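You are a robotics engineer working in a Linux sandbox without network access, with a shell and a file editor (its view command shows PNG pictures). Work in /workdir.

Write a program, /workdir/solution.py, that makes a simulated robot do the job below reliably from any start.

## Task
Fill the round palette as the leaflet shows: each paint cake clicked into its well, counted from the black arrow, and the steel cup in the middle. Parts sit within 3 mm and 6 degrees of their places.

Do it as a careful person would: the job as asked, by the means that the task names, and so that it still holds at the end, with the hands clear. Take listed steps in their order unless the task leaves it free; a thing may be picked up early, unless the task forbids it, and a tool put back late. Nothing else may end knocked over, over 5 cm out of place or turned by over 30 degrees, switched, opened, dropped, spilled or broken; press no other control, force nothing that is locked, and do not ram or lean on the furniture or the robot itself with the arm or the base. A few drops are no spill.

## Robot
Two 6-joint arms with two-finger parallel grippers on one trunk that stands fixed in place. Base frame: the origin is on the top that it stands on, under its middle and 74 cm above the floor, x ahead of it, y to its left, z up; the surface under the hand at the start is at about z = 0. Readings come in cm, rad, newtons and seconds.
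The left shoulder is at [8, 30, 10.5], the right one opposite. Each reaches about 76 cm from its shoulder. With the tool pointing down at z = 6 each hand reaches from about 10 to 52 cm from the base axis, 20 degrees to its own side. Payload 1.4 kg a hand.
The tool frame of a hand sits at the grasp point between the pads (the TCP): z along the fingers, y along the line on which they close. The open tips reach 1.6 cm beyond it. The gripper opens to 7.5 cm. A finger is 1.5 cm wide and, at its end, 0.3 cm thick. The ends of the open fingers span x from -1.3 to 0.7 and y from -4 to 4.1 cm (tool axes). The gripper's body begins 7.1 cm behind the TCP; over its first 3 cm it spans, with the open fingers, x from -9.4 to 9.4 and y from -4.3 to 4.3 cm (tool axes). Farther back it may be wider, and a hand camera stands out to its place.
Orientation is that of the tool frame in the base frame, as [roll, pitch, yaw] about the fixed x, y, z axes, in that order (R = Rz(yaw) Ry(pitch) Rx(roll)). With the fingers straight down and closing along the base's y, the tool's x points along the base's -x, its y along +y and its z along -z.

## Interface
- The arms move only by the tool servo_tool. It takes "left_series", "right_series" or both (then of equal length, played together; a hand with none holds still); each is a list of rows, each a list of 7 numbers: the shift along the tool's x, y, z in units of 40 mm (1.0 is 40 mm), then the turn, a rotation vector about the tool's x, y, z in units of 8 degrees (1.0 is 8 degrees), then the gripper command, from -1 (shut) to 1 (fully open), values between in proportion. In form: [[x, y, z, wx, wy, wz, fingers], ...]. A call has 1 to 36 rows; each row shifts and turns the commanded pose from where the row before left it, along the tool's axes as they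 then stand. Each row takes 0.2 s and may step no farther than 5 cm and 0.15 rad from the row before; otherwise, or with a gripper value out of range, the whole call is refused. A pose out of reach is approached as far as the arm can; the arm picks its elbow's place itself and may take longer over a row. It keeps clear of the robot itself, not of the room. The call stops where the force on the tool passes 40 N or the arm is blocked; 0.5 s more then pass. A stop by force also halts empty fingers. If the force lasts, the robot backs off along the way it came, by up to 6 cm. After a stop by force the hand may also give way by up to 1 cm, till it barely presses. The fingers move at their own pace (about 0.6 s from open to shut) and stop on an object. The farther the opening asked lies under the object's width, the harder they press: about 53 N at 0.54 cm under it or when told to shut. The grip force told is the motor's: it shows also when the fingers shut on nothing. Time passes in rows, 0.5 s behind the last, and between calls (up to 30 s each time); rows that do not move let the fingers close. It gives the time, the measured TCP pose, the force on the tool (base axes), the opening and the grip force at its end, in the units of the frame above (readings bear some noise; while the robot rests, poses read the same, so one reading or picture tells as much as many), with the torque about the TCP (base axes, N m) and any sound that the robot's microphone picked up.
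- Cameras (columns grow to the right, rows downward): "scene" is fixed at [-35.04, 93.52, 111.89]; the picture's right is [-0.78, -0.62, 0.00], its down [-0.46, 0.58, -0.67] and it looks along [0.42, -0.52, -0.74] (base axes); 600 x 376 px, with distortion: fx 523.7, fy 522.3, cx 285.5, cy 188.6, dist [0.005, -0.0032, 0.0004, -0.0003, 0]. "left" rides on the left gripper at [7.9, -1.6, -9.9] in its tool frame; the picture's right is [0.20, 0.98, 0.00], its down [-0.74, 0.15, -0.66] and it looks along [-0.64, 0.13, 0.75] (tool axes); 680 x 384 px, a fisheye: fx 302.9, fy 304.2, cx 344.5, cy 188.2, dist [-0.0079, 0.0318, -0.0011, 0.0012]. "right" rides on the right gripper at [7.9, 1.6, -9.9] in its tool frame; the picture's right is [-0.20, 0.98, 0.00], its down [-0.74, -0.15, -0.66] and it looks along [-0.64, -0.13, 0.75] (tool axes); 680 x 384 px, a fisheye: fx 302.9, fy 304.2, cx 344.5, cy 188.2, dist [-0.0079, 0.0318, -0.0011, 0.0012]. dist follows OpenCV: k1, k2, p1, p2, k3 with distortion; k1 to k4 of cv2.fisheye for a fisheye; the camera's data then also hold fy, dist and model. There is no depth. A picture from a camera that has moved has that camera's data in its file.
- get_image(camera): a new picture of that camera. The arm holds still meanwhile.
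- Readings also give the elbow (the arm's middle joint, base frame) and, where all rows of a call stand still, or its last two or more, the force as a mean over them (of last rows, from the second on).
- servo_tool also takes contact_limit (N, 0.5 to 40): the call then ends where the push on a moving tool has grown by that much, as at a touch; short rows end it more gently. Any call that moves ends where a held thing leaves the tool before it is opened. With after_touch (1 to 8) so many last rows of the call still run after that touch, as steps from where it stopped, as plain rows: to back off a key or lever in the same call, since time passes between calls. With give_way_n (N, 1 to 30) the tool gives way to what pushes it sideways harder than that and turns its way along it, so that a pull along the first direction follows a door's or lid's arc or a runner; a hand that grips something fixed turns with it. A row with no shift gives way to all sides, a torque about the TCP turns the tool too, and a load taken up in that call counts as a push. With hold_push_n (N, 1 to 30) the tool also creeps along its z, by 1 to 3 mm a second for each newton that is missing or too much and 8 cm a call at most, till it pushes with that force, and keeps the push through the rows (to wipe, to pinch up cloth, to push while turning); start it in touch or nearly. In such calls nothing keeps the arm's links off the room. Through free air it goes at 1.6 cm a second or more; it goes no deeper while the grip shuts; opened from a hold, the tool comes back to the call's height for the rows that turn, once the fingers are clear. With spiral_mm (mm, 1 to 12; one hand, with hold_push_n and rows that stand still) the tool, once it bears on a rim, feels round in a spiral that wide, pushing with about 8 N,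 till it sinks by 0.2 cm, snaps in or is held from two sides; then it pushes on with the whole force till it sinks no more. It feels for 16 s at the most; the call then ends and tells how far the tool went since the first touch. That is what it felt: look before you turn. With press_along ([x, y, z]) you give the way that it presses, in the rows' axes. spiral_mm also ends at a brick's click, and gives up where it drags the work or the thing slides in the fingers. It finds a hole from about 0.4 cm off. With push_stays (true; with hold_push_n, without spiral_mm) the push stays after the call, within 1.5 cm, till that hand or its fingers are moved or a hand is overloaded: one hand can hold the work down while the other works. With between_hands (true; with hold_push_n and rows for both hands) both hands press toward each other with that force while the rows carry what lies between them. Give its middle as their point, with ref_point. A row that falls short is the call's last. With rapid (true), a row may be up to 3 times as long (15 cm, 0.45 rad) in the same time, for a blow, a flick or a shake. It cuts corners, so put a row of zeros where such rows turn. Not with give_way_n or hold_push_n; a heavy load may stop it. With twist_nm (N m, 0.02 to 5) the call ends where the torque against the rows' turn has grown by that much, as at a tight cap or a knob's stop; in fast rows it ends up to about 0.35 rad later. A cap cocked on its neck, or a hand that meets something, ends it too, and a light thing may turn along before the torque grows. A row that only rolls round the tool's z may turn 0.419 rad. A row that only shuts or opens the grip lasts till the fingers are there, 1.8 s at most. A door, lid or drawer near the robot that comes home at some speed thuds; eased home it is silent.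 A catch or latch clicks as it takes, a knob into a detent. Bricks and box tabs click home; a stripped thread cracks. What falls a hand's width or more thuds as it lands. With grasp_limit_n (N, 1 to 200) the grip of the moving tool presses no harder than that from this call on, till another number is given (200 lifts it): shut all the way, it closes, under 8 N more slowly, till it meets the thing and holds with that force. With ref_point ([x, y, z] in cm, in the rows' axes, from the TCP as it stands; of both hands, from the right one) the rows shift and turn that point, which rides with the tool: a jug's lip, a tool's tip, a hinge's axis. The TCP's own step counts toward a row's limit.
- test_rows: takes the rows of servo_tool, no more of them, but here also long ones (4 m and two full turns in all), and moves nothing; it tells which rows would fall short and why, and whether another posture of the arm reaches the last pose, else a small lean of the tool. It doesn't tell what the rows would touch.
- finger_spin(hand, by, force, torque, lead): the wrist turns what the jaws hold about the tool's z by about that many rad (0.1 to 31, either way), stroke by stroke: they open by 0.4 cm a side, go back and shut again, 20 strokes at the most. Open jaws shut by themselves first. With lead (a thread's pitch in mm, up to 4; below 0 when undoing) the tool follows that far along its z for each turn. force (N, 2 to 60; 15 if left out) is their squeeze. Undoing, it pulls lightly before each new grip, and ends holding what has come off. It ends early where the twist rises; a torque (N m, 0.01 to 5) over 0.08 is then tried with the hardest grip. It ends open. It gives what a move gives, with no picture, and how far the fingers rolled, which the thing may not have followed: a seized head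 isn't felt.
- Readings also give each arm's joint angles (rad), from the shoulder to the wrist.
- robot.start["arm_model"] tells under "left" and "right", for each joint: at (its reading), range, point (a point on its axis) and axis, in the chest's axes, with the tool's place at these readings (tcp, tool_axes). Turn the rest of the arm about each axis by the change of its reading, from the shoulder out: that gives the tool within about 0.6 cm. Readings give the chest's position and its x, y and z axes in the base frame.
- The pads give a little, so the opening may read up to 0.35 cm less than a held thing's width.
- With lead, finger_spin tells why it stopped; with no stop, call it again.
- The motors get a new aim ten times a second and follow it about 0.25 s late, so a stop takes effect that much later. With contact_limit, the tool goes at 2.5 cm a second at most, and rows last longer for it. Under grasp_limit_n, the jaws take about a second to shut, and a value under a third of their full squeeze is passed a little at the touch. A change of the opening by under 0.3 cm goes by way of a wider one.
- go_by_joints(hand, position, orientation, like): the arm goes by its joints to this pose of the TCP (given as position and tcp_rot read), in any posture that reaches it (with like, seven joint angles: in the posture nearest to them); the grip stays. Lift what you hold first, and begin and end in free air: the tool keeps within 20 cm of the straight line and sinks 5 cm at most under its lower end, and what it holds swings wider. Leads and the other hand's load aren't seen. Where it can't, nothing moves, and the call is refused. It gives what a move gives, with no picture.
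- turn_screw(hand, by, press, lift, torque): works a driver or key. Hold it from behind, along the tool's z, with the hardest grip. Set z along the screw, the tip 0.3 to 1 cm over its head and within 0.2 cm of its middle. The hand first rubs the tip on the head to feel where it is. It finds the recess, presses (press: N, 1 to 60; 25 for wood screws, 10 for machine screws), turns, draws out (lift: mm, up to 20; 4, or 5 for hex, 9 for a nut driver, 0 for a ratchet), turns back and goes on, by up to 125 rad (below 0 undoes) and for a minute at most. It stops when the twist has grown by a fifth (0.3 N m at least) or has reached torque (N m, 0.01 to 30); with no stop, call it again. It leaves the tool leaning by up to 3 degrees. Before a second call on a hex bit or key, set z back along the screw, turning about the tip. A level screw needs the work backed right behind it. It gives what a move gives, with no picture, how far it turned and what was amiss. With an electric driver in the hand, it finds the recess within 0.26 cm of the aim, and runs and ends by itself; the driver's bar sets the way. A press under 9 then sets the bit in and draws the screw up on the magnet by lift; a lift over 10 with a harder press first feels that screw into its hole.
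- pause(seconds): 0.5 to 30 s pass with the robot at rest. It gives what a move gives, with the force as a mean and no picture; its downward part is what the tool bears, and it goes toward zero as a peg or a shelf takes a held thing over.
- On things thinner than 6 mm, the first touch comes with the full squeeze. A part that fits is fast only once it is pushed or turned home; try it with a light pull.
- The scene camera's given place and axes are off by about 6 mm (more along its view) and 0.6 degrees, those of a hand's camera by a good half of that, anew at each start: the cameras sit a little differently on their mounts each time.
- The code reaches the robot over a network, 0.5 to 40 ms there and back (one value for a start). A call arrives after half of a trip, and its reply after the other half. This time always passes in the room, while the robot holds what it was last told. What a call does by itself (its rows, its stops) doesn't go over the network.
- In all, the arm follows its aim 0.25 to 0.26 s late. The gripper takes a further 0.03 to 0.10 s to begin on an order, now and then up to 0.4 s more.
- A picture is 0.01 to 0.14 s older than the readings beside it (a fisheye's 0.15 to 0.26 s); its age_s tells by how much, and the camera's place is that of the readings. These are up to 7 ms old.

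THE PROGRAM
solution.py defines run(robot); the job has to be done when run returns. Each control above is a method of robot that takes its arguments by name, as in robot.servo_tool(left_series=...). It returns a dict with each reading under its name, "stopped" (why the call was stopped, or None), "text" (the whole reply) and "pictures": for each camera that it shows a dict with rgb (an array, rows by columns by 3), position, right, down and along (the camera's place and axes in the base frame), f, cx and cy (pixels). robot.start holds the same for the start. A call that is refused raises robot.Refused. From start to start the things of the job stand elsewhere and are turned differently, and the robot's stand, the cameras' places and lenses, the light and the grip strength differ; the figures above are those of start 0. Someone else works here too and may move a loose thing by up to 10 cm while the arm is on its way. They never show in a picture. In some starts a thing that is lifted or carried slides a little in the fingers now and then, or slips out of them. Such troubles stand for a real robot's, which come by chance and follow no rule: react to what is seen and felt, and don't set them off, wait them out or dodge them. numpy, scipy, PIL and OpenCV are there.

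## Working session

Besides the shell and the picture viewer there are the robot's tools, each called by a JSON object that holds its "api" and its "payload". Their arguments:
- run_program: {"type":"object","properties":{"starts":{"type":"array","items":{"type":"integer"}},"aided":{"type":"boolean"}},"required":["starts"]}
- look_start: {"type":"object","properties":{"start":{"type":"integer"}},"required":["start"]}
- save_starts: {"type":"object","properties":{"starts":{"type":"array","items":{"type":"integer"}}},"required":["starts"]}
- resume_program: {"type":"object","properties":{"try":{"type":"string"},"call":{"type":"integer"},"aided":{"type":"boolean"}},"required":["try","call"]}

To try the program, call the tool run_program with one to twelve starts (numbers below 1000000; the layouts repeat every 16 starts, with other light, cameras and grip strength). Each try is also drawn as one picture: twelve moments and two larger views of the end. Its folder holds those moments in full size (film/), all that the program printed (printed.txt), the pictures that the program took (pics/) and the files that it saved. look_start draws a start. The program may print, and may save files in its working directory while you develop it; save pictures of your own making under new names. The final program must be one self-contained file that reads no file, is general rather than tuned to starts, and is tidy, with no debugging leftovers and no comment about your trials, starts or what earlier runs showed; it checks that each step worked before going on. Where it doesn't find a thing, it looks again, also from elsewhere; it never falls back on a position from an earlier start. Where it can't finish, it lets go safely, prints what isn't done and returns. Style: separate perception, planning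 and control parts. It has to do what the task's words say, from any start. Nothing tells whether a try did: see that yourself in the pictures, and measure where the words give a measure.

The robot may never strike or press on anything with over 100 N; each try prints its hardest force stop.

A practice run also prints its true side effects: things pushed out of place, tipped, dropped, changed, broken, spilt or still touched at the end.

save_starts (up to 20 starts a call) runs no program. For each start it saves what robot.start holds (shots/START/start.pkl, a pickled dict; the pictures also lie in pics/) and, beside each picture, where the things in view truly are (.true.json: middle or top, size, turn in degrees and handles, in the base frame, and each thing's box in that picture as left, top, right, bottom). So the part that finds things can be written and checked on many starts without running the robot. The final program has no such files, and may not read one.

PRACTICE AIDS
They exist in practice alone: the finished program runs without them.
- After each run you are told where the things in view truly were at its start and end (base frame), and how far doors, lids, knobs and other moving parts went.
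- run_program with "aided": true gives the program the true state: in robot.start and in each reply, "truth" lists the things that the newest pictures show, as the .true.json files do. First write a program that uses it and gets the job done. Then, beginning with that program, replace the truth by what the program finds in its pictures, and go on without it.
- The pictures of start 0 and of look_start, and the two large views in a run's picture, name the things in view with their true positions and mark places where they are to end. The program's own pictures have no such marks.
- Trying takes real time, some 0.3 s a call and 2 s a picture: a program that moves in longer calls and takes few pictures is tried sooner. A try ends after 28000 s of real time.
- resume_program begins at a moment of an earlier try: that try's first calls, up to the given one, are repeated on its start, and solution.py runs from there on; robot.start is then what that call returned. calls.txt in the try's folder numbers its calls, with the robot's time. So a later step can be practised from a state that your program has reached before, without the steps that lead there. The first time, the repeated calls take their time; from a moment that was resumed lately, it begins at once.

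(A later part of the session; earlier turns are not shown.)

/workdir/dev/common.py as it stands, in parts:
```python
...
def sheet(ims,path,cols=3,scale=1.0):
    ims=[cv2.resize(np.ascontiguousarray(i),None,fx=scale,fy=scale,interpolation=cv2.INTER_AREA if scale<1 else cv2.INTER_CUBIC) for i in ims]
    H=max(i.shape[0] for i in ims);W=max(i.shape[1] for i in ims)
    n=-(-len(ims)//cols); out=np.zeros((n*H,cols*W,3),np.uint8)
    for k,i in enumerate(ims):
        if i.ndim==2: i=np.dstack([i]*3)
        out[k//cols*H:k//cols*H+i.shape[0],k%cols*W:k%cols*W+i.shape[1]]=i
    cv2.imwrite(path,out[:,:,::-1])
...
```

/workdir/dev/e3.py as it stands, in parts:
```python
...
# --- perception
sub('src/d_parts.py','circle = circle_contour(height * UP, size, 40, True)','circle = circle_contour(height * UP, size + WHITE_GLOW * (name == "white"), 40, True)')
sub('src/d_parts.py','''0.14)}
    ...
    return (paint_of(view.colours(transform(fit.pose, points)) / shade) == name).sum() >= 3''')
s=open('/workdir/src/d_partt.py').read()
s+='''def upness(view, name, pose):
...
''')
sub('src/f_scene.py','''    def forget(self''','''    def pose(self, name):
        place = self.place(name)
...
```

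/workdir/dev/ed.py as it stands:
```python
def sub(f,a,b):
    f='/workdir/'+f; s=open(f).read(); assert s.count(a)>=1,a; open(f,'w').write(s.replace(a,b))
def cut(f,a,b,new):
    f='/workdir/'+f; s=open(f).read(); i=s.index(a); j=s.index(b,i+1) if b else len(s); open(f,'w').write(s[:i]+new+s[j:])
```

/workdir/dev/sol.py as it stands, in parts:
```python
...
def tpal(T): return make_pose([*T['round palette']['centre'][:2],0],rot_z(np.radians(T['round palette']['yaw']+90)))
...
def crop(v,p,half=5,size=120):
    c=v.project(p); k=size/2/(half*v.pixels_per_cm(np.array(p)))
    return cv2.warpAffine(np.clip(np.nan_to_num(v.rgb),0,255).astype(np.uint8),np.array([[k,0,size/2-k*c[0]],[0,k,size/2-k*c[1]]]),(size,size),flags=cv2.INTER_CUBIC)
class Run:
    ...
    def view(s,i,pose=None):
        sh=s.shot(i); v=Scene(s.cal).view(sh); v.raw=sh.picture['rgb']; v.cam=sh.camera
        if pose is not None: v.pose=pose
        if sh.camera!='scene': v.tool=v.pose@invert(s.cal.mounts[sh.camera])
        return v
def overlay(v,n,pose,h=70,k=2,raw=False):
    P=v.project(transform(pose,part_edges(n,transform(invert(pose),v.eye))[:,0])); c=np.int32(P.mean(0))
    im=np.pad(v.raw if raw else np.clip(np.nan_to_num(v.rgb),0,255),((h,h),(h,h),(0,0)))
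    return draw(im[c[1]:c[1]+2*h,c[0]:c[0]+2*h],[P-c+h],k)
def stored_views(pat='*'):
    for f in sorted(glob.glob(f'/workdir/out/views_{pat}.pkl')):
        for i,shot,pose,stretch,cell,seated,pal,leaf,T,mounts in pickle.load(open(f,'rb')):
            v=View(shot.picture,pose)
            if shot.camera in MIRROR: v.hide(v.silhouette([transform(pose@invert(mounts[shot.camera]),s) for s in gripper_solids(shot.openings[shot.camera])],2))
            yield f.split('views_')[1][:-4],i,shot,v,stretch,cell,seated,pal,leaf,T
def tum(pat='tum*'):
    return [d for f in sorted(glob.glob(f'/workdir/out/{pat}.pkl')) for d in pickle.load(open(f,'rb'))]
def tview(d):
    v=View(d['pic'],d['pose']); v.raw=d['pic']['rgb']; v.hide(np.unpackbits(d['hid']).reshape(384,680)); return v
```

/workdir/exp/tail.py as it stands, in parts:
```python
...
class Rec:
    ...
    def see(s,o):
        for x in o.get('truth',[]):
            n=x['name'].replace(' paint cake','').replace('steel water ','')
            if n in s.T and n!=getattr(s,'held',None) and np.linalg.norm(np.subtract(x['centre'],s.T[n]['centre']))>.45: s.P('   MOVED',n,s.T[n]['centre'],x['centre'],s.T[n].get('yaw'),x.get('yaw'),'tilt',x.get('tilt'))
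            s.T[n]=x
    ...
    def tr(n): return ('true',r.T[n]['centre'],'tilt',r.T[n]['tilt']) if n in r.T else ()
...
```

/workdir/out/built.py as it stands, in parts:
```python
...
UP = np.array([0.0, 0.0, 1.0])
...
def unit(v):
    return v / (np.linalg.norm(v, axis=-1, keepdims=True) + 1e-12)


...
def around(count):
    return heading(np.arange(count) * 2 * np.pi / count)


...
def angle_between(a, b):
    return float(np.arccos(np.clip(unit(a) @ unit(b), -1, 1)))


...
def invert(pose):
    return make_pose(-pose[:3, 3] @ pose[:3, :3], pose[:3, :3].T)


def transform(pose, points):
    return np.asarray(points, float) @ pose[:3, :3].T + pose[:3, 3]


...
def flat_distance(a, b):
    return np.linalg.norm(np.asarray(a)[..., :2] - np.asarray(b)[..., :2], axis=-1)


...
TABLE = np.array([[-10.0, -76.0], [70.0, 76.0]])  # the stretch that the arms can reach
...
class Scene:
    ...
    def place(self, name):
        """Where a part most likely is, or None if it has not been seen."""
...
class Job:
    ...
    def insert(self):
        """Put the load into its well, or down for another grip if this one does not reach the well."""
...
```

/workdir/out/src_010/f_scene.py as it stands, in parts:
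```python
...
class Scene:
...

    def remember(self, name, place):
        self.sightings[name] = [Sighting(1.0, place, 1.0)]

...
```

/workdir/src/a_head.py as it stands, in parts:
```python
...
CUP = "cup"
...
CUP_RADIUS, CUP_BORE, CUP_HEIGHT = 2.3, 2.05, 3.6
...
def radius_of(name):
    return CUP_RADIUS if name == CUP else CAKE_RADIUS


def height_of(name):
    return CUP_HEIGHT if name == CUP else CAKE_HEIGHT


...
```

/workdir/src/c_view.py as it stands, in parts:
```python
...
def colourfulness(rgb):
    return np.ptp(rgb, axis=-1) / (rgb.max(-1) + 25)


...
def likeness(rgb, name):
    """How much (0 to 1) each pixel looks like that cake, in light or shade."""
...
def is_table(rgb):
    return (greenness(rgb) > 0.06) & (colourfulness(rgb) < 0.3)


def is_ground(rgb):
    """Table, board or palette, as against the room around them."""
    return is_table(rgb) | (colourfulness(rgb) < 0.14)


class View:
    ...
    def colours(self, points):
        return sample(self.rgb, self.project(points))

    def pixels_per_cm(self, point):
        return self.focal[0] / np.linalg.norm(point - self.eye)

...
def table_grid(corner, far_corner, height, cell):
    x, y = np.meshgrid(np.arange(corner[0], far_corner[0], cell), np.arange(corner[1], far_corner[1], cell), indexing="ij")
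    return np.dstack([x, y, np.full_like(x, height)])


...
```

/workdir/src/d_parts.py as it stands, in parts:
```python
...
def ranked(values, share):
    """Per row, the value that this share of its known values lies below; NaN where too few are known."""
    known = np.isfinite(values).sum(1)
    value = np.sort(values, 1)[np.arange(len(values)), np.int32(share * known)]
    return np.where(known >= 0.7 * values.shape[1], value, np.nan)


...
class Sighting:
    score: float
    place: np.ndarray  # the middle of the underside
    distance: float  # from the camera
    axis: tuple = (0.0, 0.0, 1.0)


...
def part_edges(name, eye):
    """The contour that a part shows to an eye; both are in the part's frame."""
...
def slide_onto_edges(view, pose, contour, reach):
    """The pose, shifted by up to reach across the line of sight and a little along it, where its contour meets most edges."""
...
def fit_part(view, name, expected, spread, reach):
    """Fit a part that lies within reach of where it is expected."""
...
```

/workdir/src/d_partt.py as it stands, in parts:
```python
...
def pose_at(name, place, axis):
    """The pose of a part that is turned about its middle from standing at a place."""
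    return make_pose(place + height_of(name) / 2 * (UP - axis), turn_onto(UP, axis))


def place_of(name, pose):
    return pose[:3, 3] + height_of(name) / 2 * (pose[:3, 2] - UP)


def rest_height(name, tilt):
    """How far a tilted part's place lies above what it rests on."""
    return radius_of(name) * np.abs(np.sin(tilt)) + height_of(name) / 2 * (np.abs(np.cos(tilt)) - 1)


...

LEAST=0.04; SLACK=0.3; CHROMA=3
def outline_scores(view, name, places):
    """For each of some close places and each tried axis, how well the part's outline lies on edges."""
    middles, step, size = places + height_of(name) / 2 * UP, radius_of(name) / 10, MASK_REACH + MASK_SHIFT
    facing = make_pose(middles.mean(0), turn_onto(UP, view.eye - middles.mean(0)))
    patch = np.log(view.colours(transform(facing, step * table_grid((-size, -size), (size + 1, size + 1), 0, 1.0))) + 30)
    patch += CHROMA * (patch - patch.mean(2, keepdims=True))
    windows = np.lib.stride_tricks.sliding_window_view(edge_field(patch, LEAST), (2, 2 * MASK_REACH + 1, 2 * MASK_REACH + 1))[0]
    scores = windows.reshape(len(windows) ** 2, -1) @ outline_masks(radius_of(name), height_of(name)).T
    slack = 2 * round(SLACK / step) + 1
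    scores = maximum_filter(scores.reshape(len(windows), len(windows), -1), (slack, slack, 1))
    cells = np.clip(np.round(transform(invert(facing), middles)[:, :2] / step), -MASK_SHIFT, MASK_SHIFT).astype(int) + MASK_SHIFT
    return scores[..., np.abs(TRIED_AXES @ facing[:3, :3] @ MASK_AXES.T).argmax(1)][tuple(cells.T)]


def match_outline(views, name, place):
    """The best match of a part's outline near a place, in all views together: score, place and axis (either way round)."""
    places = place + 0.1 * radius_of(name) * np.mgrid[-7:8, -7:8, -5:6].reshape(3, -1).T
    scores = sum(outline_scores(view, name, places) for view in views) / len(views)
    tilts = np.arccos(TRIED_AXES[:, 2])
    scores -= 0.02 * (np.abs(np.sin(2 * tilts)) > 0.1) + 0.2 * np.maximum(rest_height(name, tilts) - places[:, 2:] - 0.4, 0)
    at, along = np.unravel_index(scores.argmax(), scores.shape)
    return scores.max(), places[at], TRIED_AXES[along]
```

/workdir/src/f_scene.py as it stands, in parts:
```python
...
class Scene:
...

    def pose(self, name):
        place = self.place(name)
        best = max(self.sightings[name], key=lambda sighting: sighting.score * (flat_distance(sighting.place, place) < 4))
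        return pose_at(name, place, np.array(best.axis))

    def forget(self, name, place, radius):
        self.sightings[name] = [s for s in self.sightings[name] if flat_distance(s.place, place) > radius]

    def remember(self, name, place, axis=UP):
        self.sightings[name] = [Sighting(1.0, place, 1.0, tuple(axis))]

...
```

View /workdir/out/a.png

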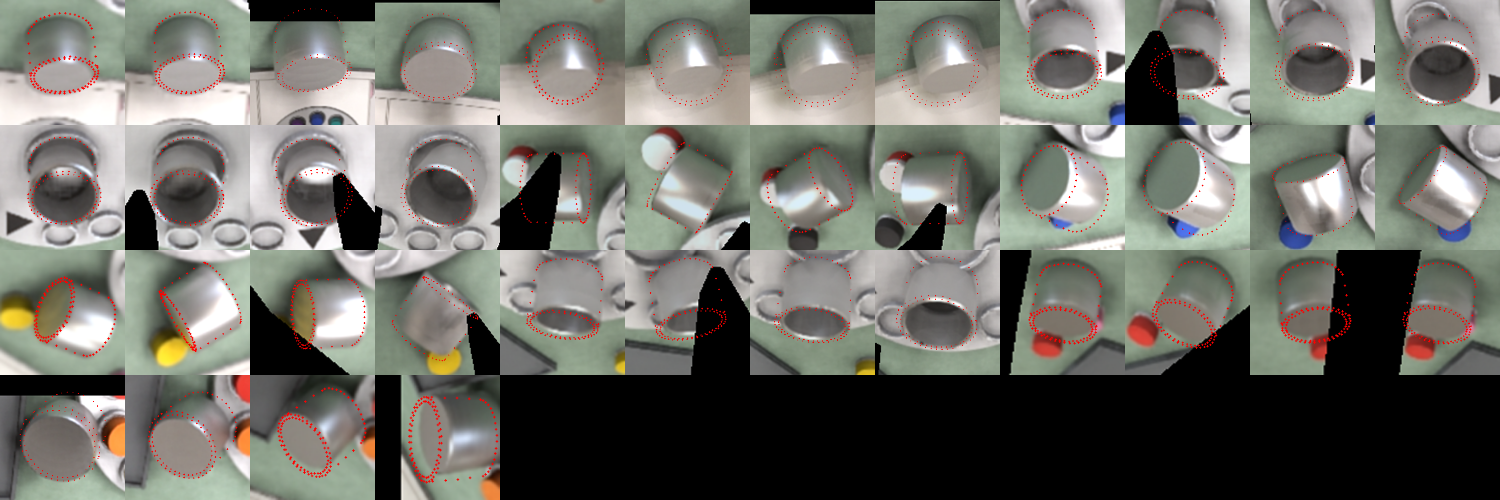

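```bash
cd /workdir && python - <<'E'
import sys; sys.path.insert(0,'dev')
from ed import *
sub('src/d_partt.py','''    scores = maximum_filter(scores.reshape(len(windows), len(windows), -1), (slack, slack, 1))
''','''    scores = scores.reshape(len(windows), len(windows), -1)
    scores = 0.15 * scores + 0.85 * maximum_filter(scores, (slack, slack, 1))
''')
sub('src/d_partt.py',"0.2 * np.maximum(rest_height(name, tilts) - places[:, 2:] - 0.4, 0)","0.04 * (places[:, 2:] - rest_height(name, tilts) - place[2]) ** 2")
sub('src/d_partt.py',"np.mgrid[-7:8, -7:8, -5:6]","np.mgrid[-7:8, -7:8, -3:8]")
E
cat > dev/t_tum2.py <<'E'
from sol import *
import time,built
G={}
for d in tum(): G.setdefault(d['key'],[]).append(d)
cases=[]
for key,L in G.items():
    if key[1]=='cup' and L[0]['centre'][0]<65: cases.append((key[0][9:],L[0]['tilt'],[tview(d) for d in L[:4]],L[0]['centre'],tpal(L[0]['T'])))
S={}
for run,i,shot,v,stretch,cell,seated,pal,leaf,T in stored_views():
    if i==28 and v.fisheye: S.setdefault(run,[run[9:],-1,[],np.array(T['cup']['centre']),pal])[2].append(v)
cases+=list(S.values())
for cfg in sys.argv[1:]:
  built.LEAST,built.SLACK,built.CHROMA=map(float,cfg.split(',')); out=[]; ims=[]; t=time.time()
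  for run,tilt,V,c,pal in cases:
    g=table_grid(*TABLE,.3,3.).reshape(-1,3); g[flat_distance(g,pal[:3,3])<10.3,2]=1.5; M=[]
    col=np.array([v.colours(g+3*UP) for v in V]); see=np.isfinite(col[...,0])&np.array([(unit(v.eye-g)[:,2]>.45) for v in V])
    for k,p in enumerate(g):
        W=[v for v,s in zip(V,see[:,k]) if s]
        if len(W)<2: continue
        W=sorted(W,key=lambda v:np.linalg.norm(v.eye-p))[:5]
        ring=np.array([v.colours(p+4.5*around(12)) for v in W]); 
        if is_ground(ring).sum()<.6*np.isfinite(ring[...,0]).sum(): continue
        inner=np.array([v.colours(p+2.5*UP+1.2*around(6)) for v in W])
        if is_table(inner).sum()>.85*np.isfinite(inner[...,0]).sum(): continue
        s,q,a=match_outline(W,'cup',p); M.append((s-.2/len(W)**.5,q,a,W))
    M.sort(key=lambda m:-m[0]); tr=[m for m in M if flat_distance(m[1],c)<1.5]; fa=[m for m in M if flat_distance(m[1],c)>4]
    out.append((tr[0][0] if tr else 0,fa[0][0]))
    ims.append(cv2.putText(crop(fa[0][3][0],fa[0][1]+1.8*UP,5,140),'%s %.2f n%d'%(run,fa[0][0],len(fa[0][3])),(2,12),0,.4,(255,0,0)))
  o=np.array(out).T; print(cfg,'%.0fs'%(time.time()-t),'margin %.3f'%(o[0]-o[1]).mean(),(o[0]>o[1]).sum(),len(out)); print(o)
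sheet(ims,'out/a.png',9)
E
python dev/t_tum2.py .04,.3,3 .02,.3,3 .04,.3,6
```

```text
.04,.3,3 108s margin 0.112 14 17
[[0.38 0.49 0.49 0.35 0.47 0.47 0.36 0.41 0.48 0.   0.46 0.48 0.48 0.53 0.49 0.59 0.49]
 [0.39 0.35 0.26 0.31 0.28 0.32 0.36 0.33 0.29 0.36 0.38 0.28 0.3  0.3  0.29 0.41 0.32]]
.02,.3,3 98s margin 0.113 14 17
[[0.42 0.51 0.52 0.37 0.51 0.49 0.38 0.43 0.52 0.22 0.49 0.49 0.51 0.56 0.53 0.63 0.52]
 [0.42 0.38 0.29 0.37 0.31 0.38 0.41 0.35 0.31 0.41 0.45 0.3  0.32 0.32 0.33 0.47 0.36]]
.04,.3,6 111s margin 0.133 16 17
[[0.41 0.51 0.5  0.4  0.49 0.48 0.39 0.44 0.51 0.   0.52 0.51 0.52 0.58 0.53 0.65 0.53]
 [0.4  0.37 0.27 0.32 0.28 0.32 0.37 0.34 0.29 0.37 0.39 0.3  0.31 0.32 0.3  0.43 0.35]]
```

View /workdir/out/a.png

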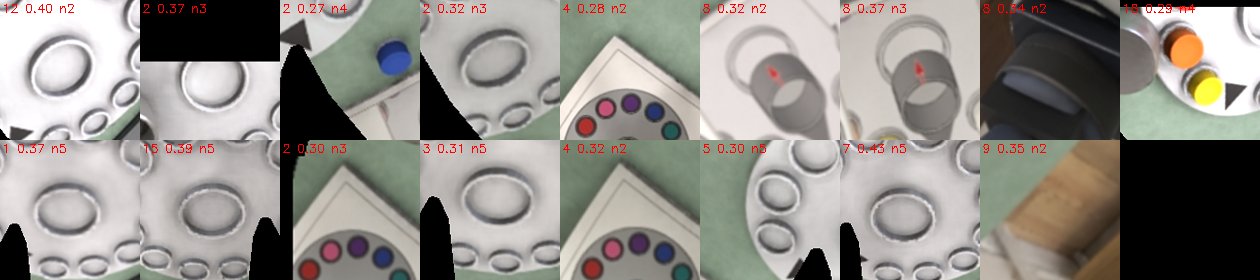

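```bash
cd /workdir && cat > dev/e4.py <<'E'
from ed import *
f='src/d_partt.py'
sub(f,'LEAST=0.04; SLACK=0.3; CHROMA=3\n','')
sub(f,'patch += CHROMA * (patch - patch.mean(2, keepdims=True))','patch += 6 * (patch - patch.mean(2, keepdims=True))  # steel differs from the table by its tint alone')
sub(f,'LEAST','0.035'); sub(f,'round(SLACK / step)','round(0.3 / step)')
s=open('/workdir/'+f).read()
s+='''def body_shares(view, name, places):
    """For each place, the share of the picture around a part's middle that could be that part; NaN if it is not in view."""
    middles = places + height_of(name) / 2 * UP
    rgb = view.colours(middles[:, None] + 0.55 * radius_of(name) * np.vstack([0 * UP, around(6)]))
    fitting = (colourfulness(rgb) < 0.2) & ~is_table(rgb) if name == CUP else likeness(rgb, name) > 0.4
    return np.where(np.isfinite(rgb[:, 0, 0]) & (unit(view.eye - middles)[:, 2] > 0.4), fitting.mean(1), np.nan)


def upness(view, name, pose):
    """Evidence that a part lies the way round that its pose says; below zero if it lies the other way round."""
    eye, half = transform(invert(pose), view.eye), height_of(name) / 2
    if eye[2] < half:
        return -upness(view, name, pose_at(name, place_of(name, pose), -pose[:3, 2]))
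    pose, ring = slide_onto_edges(view, pose, part_edges(name, eye), 0.5), around(16)
    if name == CUP:
        shine = np.log(view.colours(transform(pose, np.arange(1.5, 2.4, 0.1)[:, None, None] * ring + CUP_HEIGHT * UP))[..., 0] + 30)
        rim = (shine[3:].max(0) - shine[:4].min(0))[None]
        return float(np.nan_to_num(np.clip(ranked(rim, 0.4)[0] - 0.2, -0.1, 0.1)) * max(unit(eye)[2] - 0.35, 0))
    rgb = [view.colours(transform(pose, points)) for points in
           (np.vstack([0.7 * ring + 1.6 * UP, 1.2 * ring + 1.4 * UP]), 1.2 * ring[ring @ unit(eye * [1, 1, 0]) > 0.3] + 0.3 * UP)]
    top, foot = (np.nan_to_num(ranked((5 * np.log((c[:, 0] + 30) / (c[:, 2] + 30)) if name == "white" else likeness(c, name))[None], 0.5)) for c in rgb)
    return float((top - foot)[0] * (top * foot != 0)[0]) if name == "white" else float((top - foot)[0])


'''
open('/workdir/'+f,'w').write(s)
sub('src/d_parts.py','''    axis: tuple = (0.0, 0.0, 1.0)
''','')
f='src/f_scene.py'
cut(f,'    def pose(self','    def forget','')
sub(f,'''    def remember(self, name, place, axis=UP):
        self.sightings[name] = [Sighting(1.0, place, 1.0, tuple(axis))]''','''    def remember(self, name, place):
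        self.sightings[name] = [Sighting(1.0, place, 1.0)]''')
E
python dev/e4.py; cat > dev/t_tum.py <<'E'
from sol import *
G={}
for d in tum(): G.setdefault(d['key'],[]).append(d)
ims=[]
for key,L in G.items():
    n=key[1]
    if (n=='cup')!=(sys.argv[1]=='cup') or L[0]['centre'][0]>65: continue
    V=[tview(d) for d in L[:9]]; p=L[0]['centre']-height_of(n)/2*UP; g=np.r_[p[:2],1.5 if flat_distance(p,tpal(L[0]['T'])[:3,3])<10.3 else .3]
    s,q,a=match_outline(V[:4],n,g); U=np.array([upness(v,n,pose_at(n,q,a)) for v in V]); sg=np.sign(U.sum()); pose=pose_at(n,q,a*sg)
    F=[fit_part(v,n,pose,[.5,.5,.3,.1,.1,.1],1.0) for v in V]
    print(key[0][4:],n,L[0]['tilt'],'%.2f'%s,q-p,'tilt %d'%np.degrees(np.arccos(pose[2,2])),'up',U*sg,'\n    sup',np.array([f.support for f in F]),'err',np.array([np.linalg.norm(place_of(n,f.pose)-p) for f in F]).round(1),'dz',np.array([(place_of(n,f.pose)-p)[2] for f in F]).round(1),[int(np.degrees(angle_between(f.pose[:3,2],pose[:3,2]))) for f in F])
    ims+=[cv2.resize(overlay(v,n,f.pose,int(2*radius_of(n)*v.pixels_per_cm(p)),2),(115,115)) for v,f in zip(V,F)]+[np.zeros((115,115,3),np.uint8)]*(9-len(V))
sheet(ims,'out/a.png',9)
E
python dev/t_tum.py cake; python dev/t_tum.py cup
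```

```text
start12 black 180 0.77 [ 0.26 -0.13 -0.22] tilt 179 up [ 1.  1. -0. -0.] 
    sup [0.85 0.91 0.98 0.95] err [0.5 0.3 0.2 0.3] dz [-0.2 -0.1 -0.   0.1] [1, 1, 0, 3]
start12 black 90 0.68 [0.   0.39 0.11] tilt 89 up [1.   0.96 0.   1.  ] 
    sup [0.9  0.59 0.92 0.94] err [0.2 0.6 0.3 0.1] dz [ 0.1  0.3 -0.   0. ] [2, 5, 1, 2]
start15 purple 180 0.63 [-0.26  0.13  0.17] tilt 179 up [0.66 0.86 0.75 0.89] 
    sup [0.81 0.87 0.87 0.81] err [0.4 0.2 0.6 0.6] dz [0.3 0.2 0.3 0.3] [2, 1, 1, 1]
start15 purple 90 0.74 [-0.26  0.26  0.5 ] tilt 45 up [ 0.89  0.86  0.65  0.13  0.91  0.93  0.99 -0.16] 
    sup [0.32 0.4  0.74 0.81 0.45 0.36 0.47 0.48] err [0.5 0.7 0.7 0.6 0.8 0.8 1.2 1.1] dz [0.5 0.6 0.5 0.4 0.5 0.3 0.4 0.2] [5, 6, 8, 4, 3, 1, 10, 4]
start15 black 90 0.58 [-0.13  0.    0.5 ] tilt 89 up [ 0.98 -0.74  1.    0.92 -0.14  1.  ] 
    sup [0.82 0.82 0.89 0.94 0.9  0.83] err [0.5 0.6 0.5 0.6 0.6 0.6] dz [0.5 0.5 0.5 0.6 0.5 0.5] [5, 5, 4, 5, 5, 5]
start2 red 180 0.75 [-0.39  0.    0.25] tilt 179 up [0.5  0.32 0.64 0.43 0.34 0.   0.04 0.39 0.8 ] 
    sup [0.81 0.85 0.82 0.88 1.   1.   1.   0.79 0.87] err [0.4 0.3 0.3 0.3 0.5 0.4 0.6 0.5 0.3] dz [0.1 0.1 0.2 0.1 0.4 0.4 0.6 0.4 0.2] [1, 2, 1, 2, 12, 3, 3, 3, 2]
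start2 red 180 0.58 [ 0.   -0.26  0.12] tilt 179 up [ 0.26  0.03 -0.    0.95  0.87  0.29  0.44  0.67  0.48] 
    sup [0.78 0.74 0.   0.89 0.91 0.85 0.78 0.71 0.56] err [0.3 0.4 0.3 0.1 0.2 0.6 0.8 0.7 0.8] dz [0.3 0.3 0.1 0.1 0.1 0.2 0.3 0.2 0.3] [2, 3, 0, 2, 2, 2, 2, 2, 1]
start2 white 90 0.77 [0.   0.   0.11] tilt 89 up [ 0.53  0.46  0.41 -0.34  0.2  -0.17  0.19 -0.28 -0.47] 
    sup [0.81 0.82 0.84 0.75 0.83 0.78 0.81 0.83 0.83] err [0.1 0.1 0.2 0.2 0.6 0.3 0.4 0.5 0.2] dz [ 0.   0.1  0.   0.  -0.1  0.1 -0.   0.5  0.1] [0, 3, 1, 3, 3, 4, 2, 1, 3]
start4 blue 90 0.82 [ 0.   -0.13  0.24] tilt 89 up [0.9  0.78 0.91 0.98 0.97 0.96 0.99 0.93 0.81] 
    sup [0.91 0.85 0.9  0.98 0.97 0.98 0.99 0.59 0.76] err [0.2 0.2 0.3 0.4 0.3 0.3 0.4 0.1 0.2] dz [0.2 0.2 0.2 0.3 0.3 0.3 0.3 0.  0.2] [0, 0, 0, 0, 0, 0, 0, 0, 2]
start8 pink 180 0.76 [-0.13  0.13  0.25] tilt 179 up [ 0.45  0.71  0.78  0.74  0.77 -0.04  0.83  0.  ] 
    sup [0.74 0.8  0.76 0.8  0.81 0.57 0.9  0.51] err [0.2 0.2 0.2 0.3 0.4 0.3 0.4 0.4] dz [ 0.2  0.2  0.1  0.2 -0.   0.   0.1  0.2] [2, 2, 2, 2, 1, 1, 2, 1]
start8 pink 90 0.86 [ 0.13 -0.26  0.24] tilt 89 up [0.96 0.92 0.82] 
    sup [0.84 0.9  0.76] err [0.5 0.3 0.2] dz [0.5 0.3 0.2] [1, 2, 0]
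start12 cup 180 0.51 [0.   0.   0.07] tilt 179 up [0.03 0.03 0.03 0.05 0.03 0.05 0.03 0.02 0.05] 
    sup [0.91 0.84 0.73 0.78 0.78 0.79 0.68 0.84 0.76] err [0.2 0.3 0.3 0.3 0.4 0.2 0.2 0.2 0.3] dz [0.2 0.3 0.1 0.2 0.1 0.1 0.1 0.2 0.1] [2, 2, 1, 3, 2, 3, 1, 1, 2]
start2 cup 0 0.54 [ 0.46  0.23 -0.3 ] tilt 0 up [0.04 0.   0.04 0.05 0.04] 
    sup [0.6  0.64 0.73 0.72 0.73] err [0.3 0.5 0.1 0.2 0.1] dz [-0.2 -0.3 -0.  -0.2  0. ] [1, 0, 1, 1, 1]
start2 cup 16 0.60 [ 0.   -0.23  0.03] tilt 15 up [0.06 0.05 0.   0.05 0.06 0.06] 
    sup [0.7  0.48 0.62 0.77 0.67 0.67] err [0.2 0.2 0.2 0.5 0.1 0.1] dz [0.  0.1 0.1 0.5 0.1 0.1] [1, 1, 2, 1, 1, 1]
start2 cup 90 0.48 [ 0.   -0.23  0.26] tilt 89 up [ 0.    0.    0.02  0.    0.    0.02  0.05  0.   -0.  ] 
    sup [0.7  0.81 0.7  0.63 0.75 0.55 0.66 0.71 0.64] err [0.5 0.6 0.6 0.6 0.7 0.3 0.6 0.3 0.4] dz [0.3 0.5 0.5 0.5 0.7 0.3 0.4 0.2 0.4] [2, 1, 2, 0, 2, 1, 1, 0, 1]
start4 cup 90 0.57 [0.   0.   0.03] tilt 89 up [ 0.04  0.04  0.01  0.01 -0.   -0.   -0.    0.    0.02] 
    sup [0.77 0.79 0.69 0.72 0.56 0.83 0.74 0.7  0.58] err [0.1 0.2 0.5 0.5 0.2 0.4 0.1 0.3 0.1] dz [-0.   0.   0.4  0.4  0.2  0.3 -0.   0.  -0. ] [2, 2, 1, 0, 1, 0, 1, 0, 0]
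start8 cup 90 0.58 [0.   0.23 0.03] tilt 89 up [ 0.02  0.   -0.   -0.    0.05  0.   -0.   -0.    0.05] 
    sup [0.69 0.46 0.84 0.59 0.68 0.77 0.59 0.52 0.68] err [0.2 0.4 0.2 0.6 0.2 0.2 0.4 0.3 0.2] dz [ 0.1 -0.2  0.1  0.4  0.1  0.   0.3  0.2  0.1] [1, 6, 1, 0, 2, 0, 1, 0, 2]
start8 cup 14 0.45 [0.   0.   0.26] tilt 15 up [0.02 0.   0.02 0.04 0.01] 
    sup [0.64 0.63 0.54 0.71 0.56] err [0.2 0.1 0.2 0.2 0.2] dz [0.1 0.1 0.1 0.1 0.1] [1, 2, 1, 2, 2]
start8 cup 180 0.51 [0.23 0.23 0.3 ] tilt 179 up [ 0.02  0.03 -0.    0.03  0.03  0.03  0.05  0.04  0.03] 
    sup [0.79 0.79 0.91 0.8  0.64 0.76 0.67 0.83 0.7 ] err [0.6 0.6 0.6 0.5 0.3 0.6 0.2 0.4 0.3] dz [ 0.6  0.6  0.6  0.5  0.2  0.6 -0.   0.3  0.3] [2, 3, 2, 1, 0, 2, 2, 2, 1]
start18 cup 156 0.61 [-0.23  0.    0.19] tilt 149 up [ 0.06  0.05  0.03  0.01  0.   -0.    0.03  0.03  0.04] 
    sup [0.65 0.77 0.81 0.72 0.48 0.6  0.54 0.65 0.68] err [0.3 0.1 0.2 0.2 0.5 0.3 0.2 0.2 0.1] dz [-0.  -0.1  0.1  0.   0.4  0.3  0.2  0.1  0.1] [1, 4, 6, 5, 3, 1, 4, 4, 4]
```

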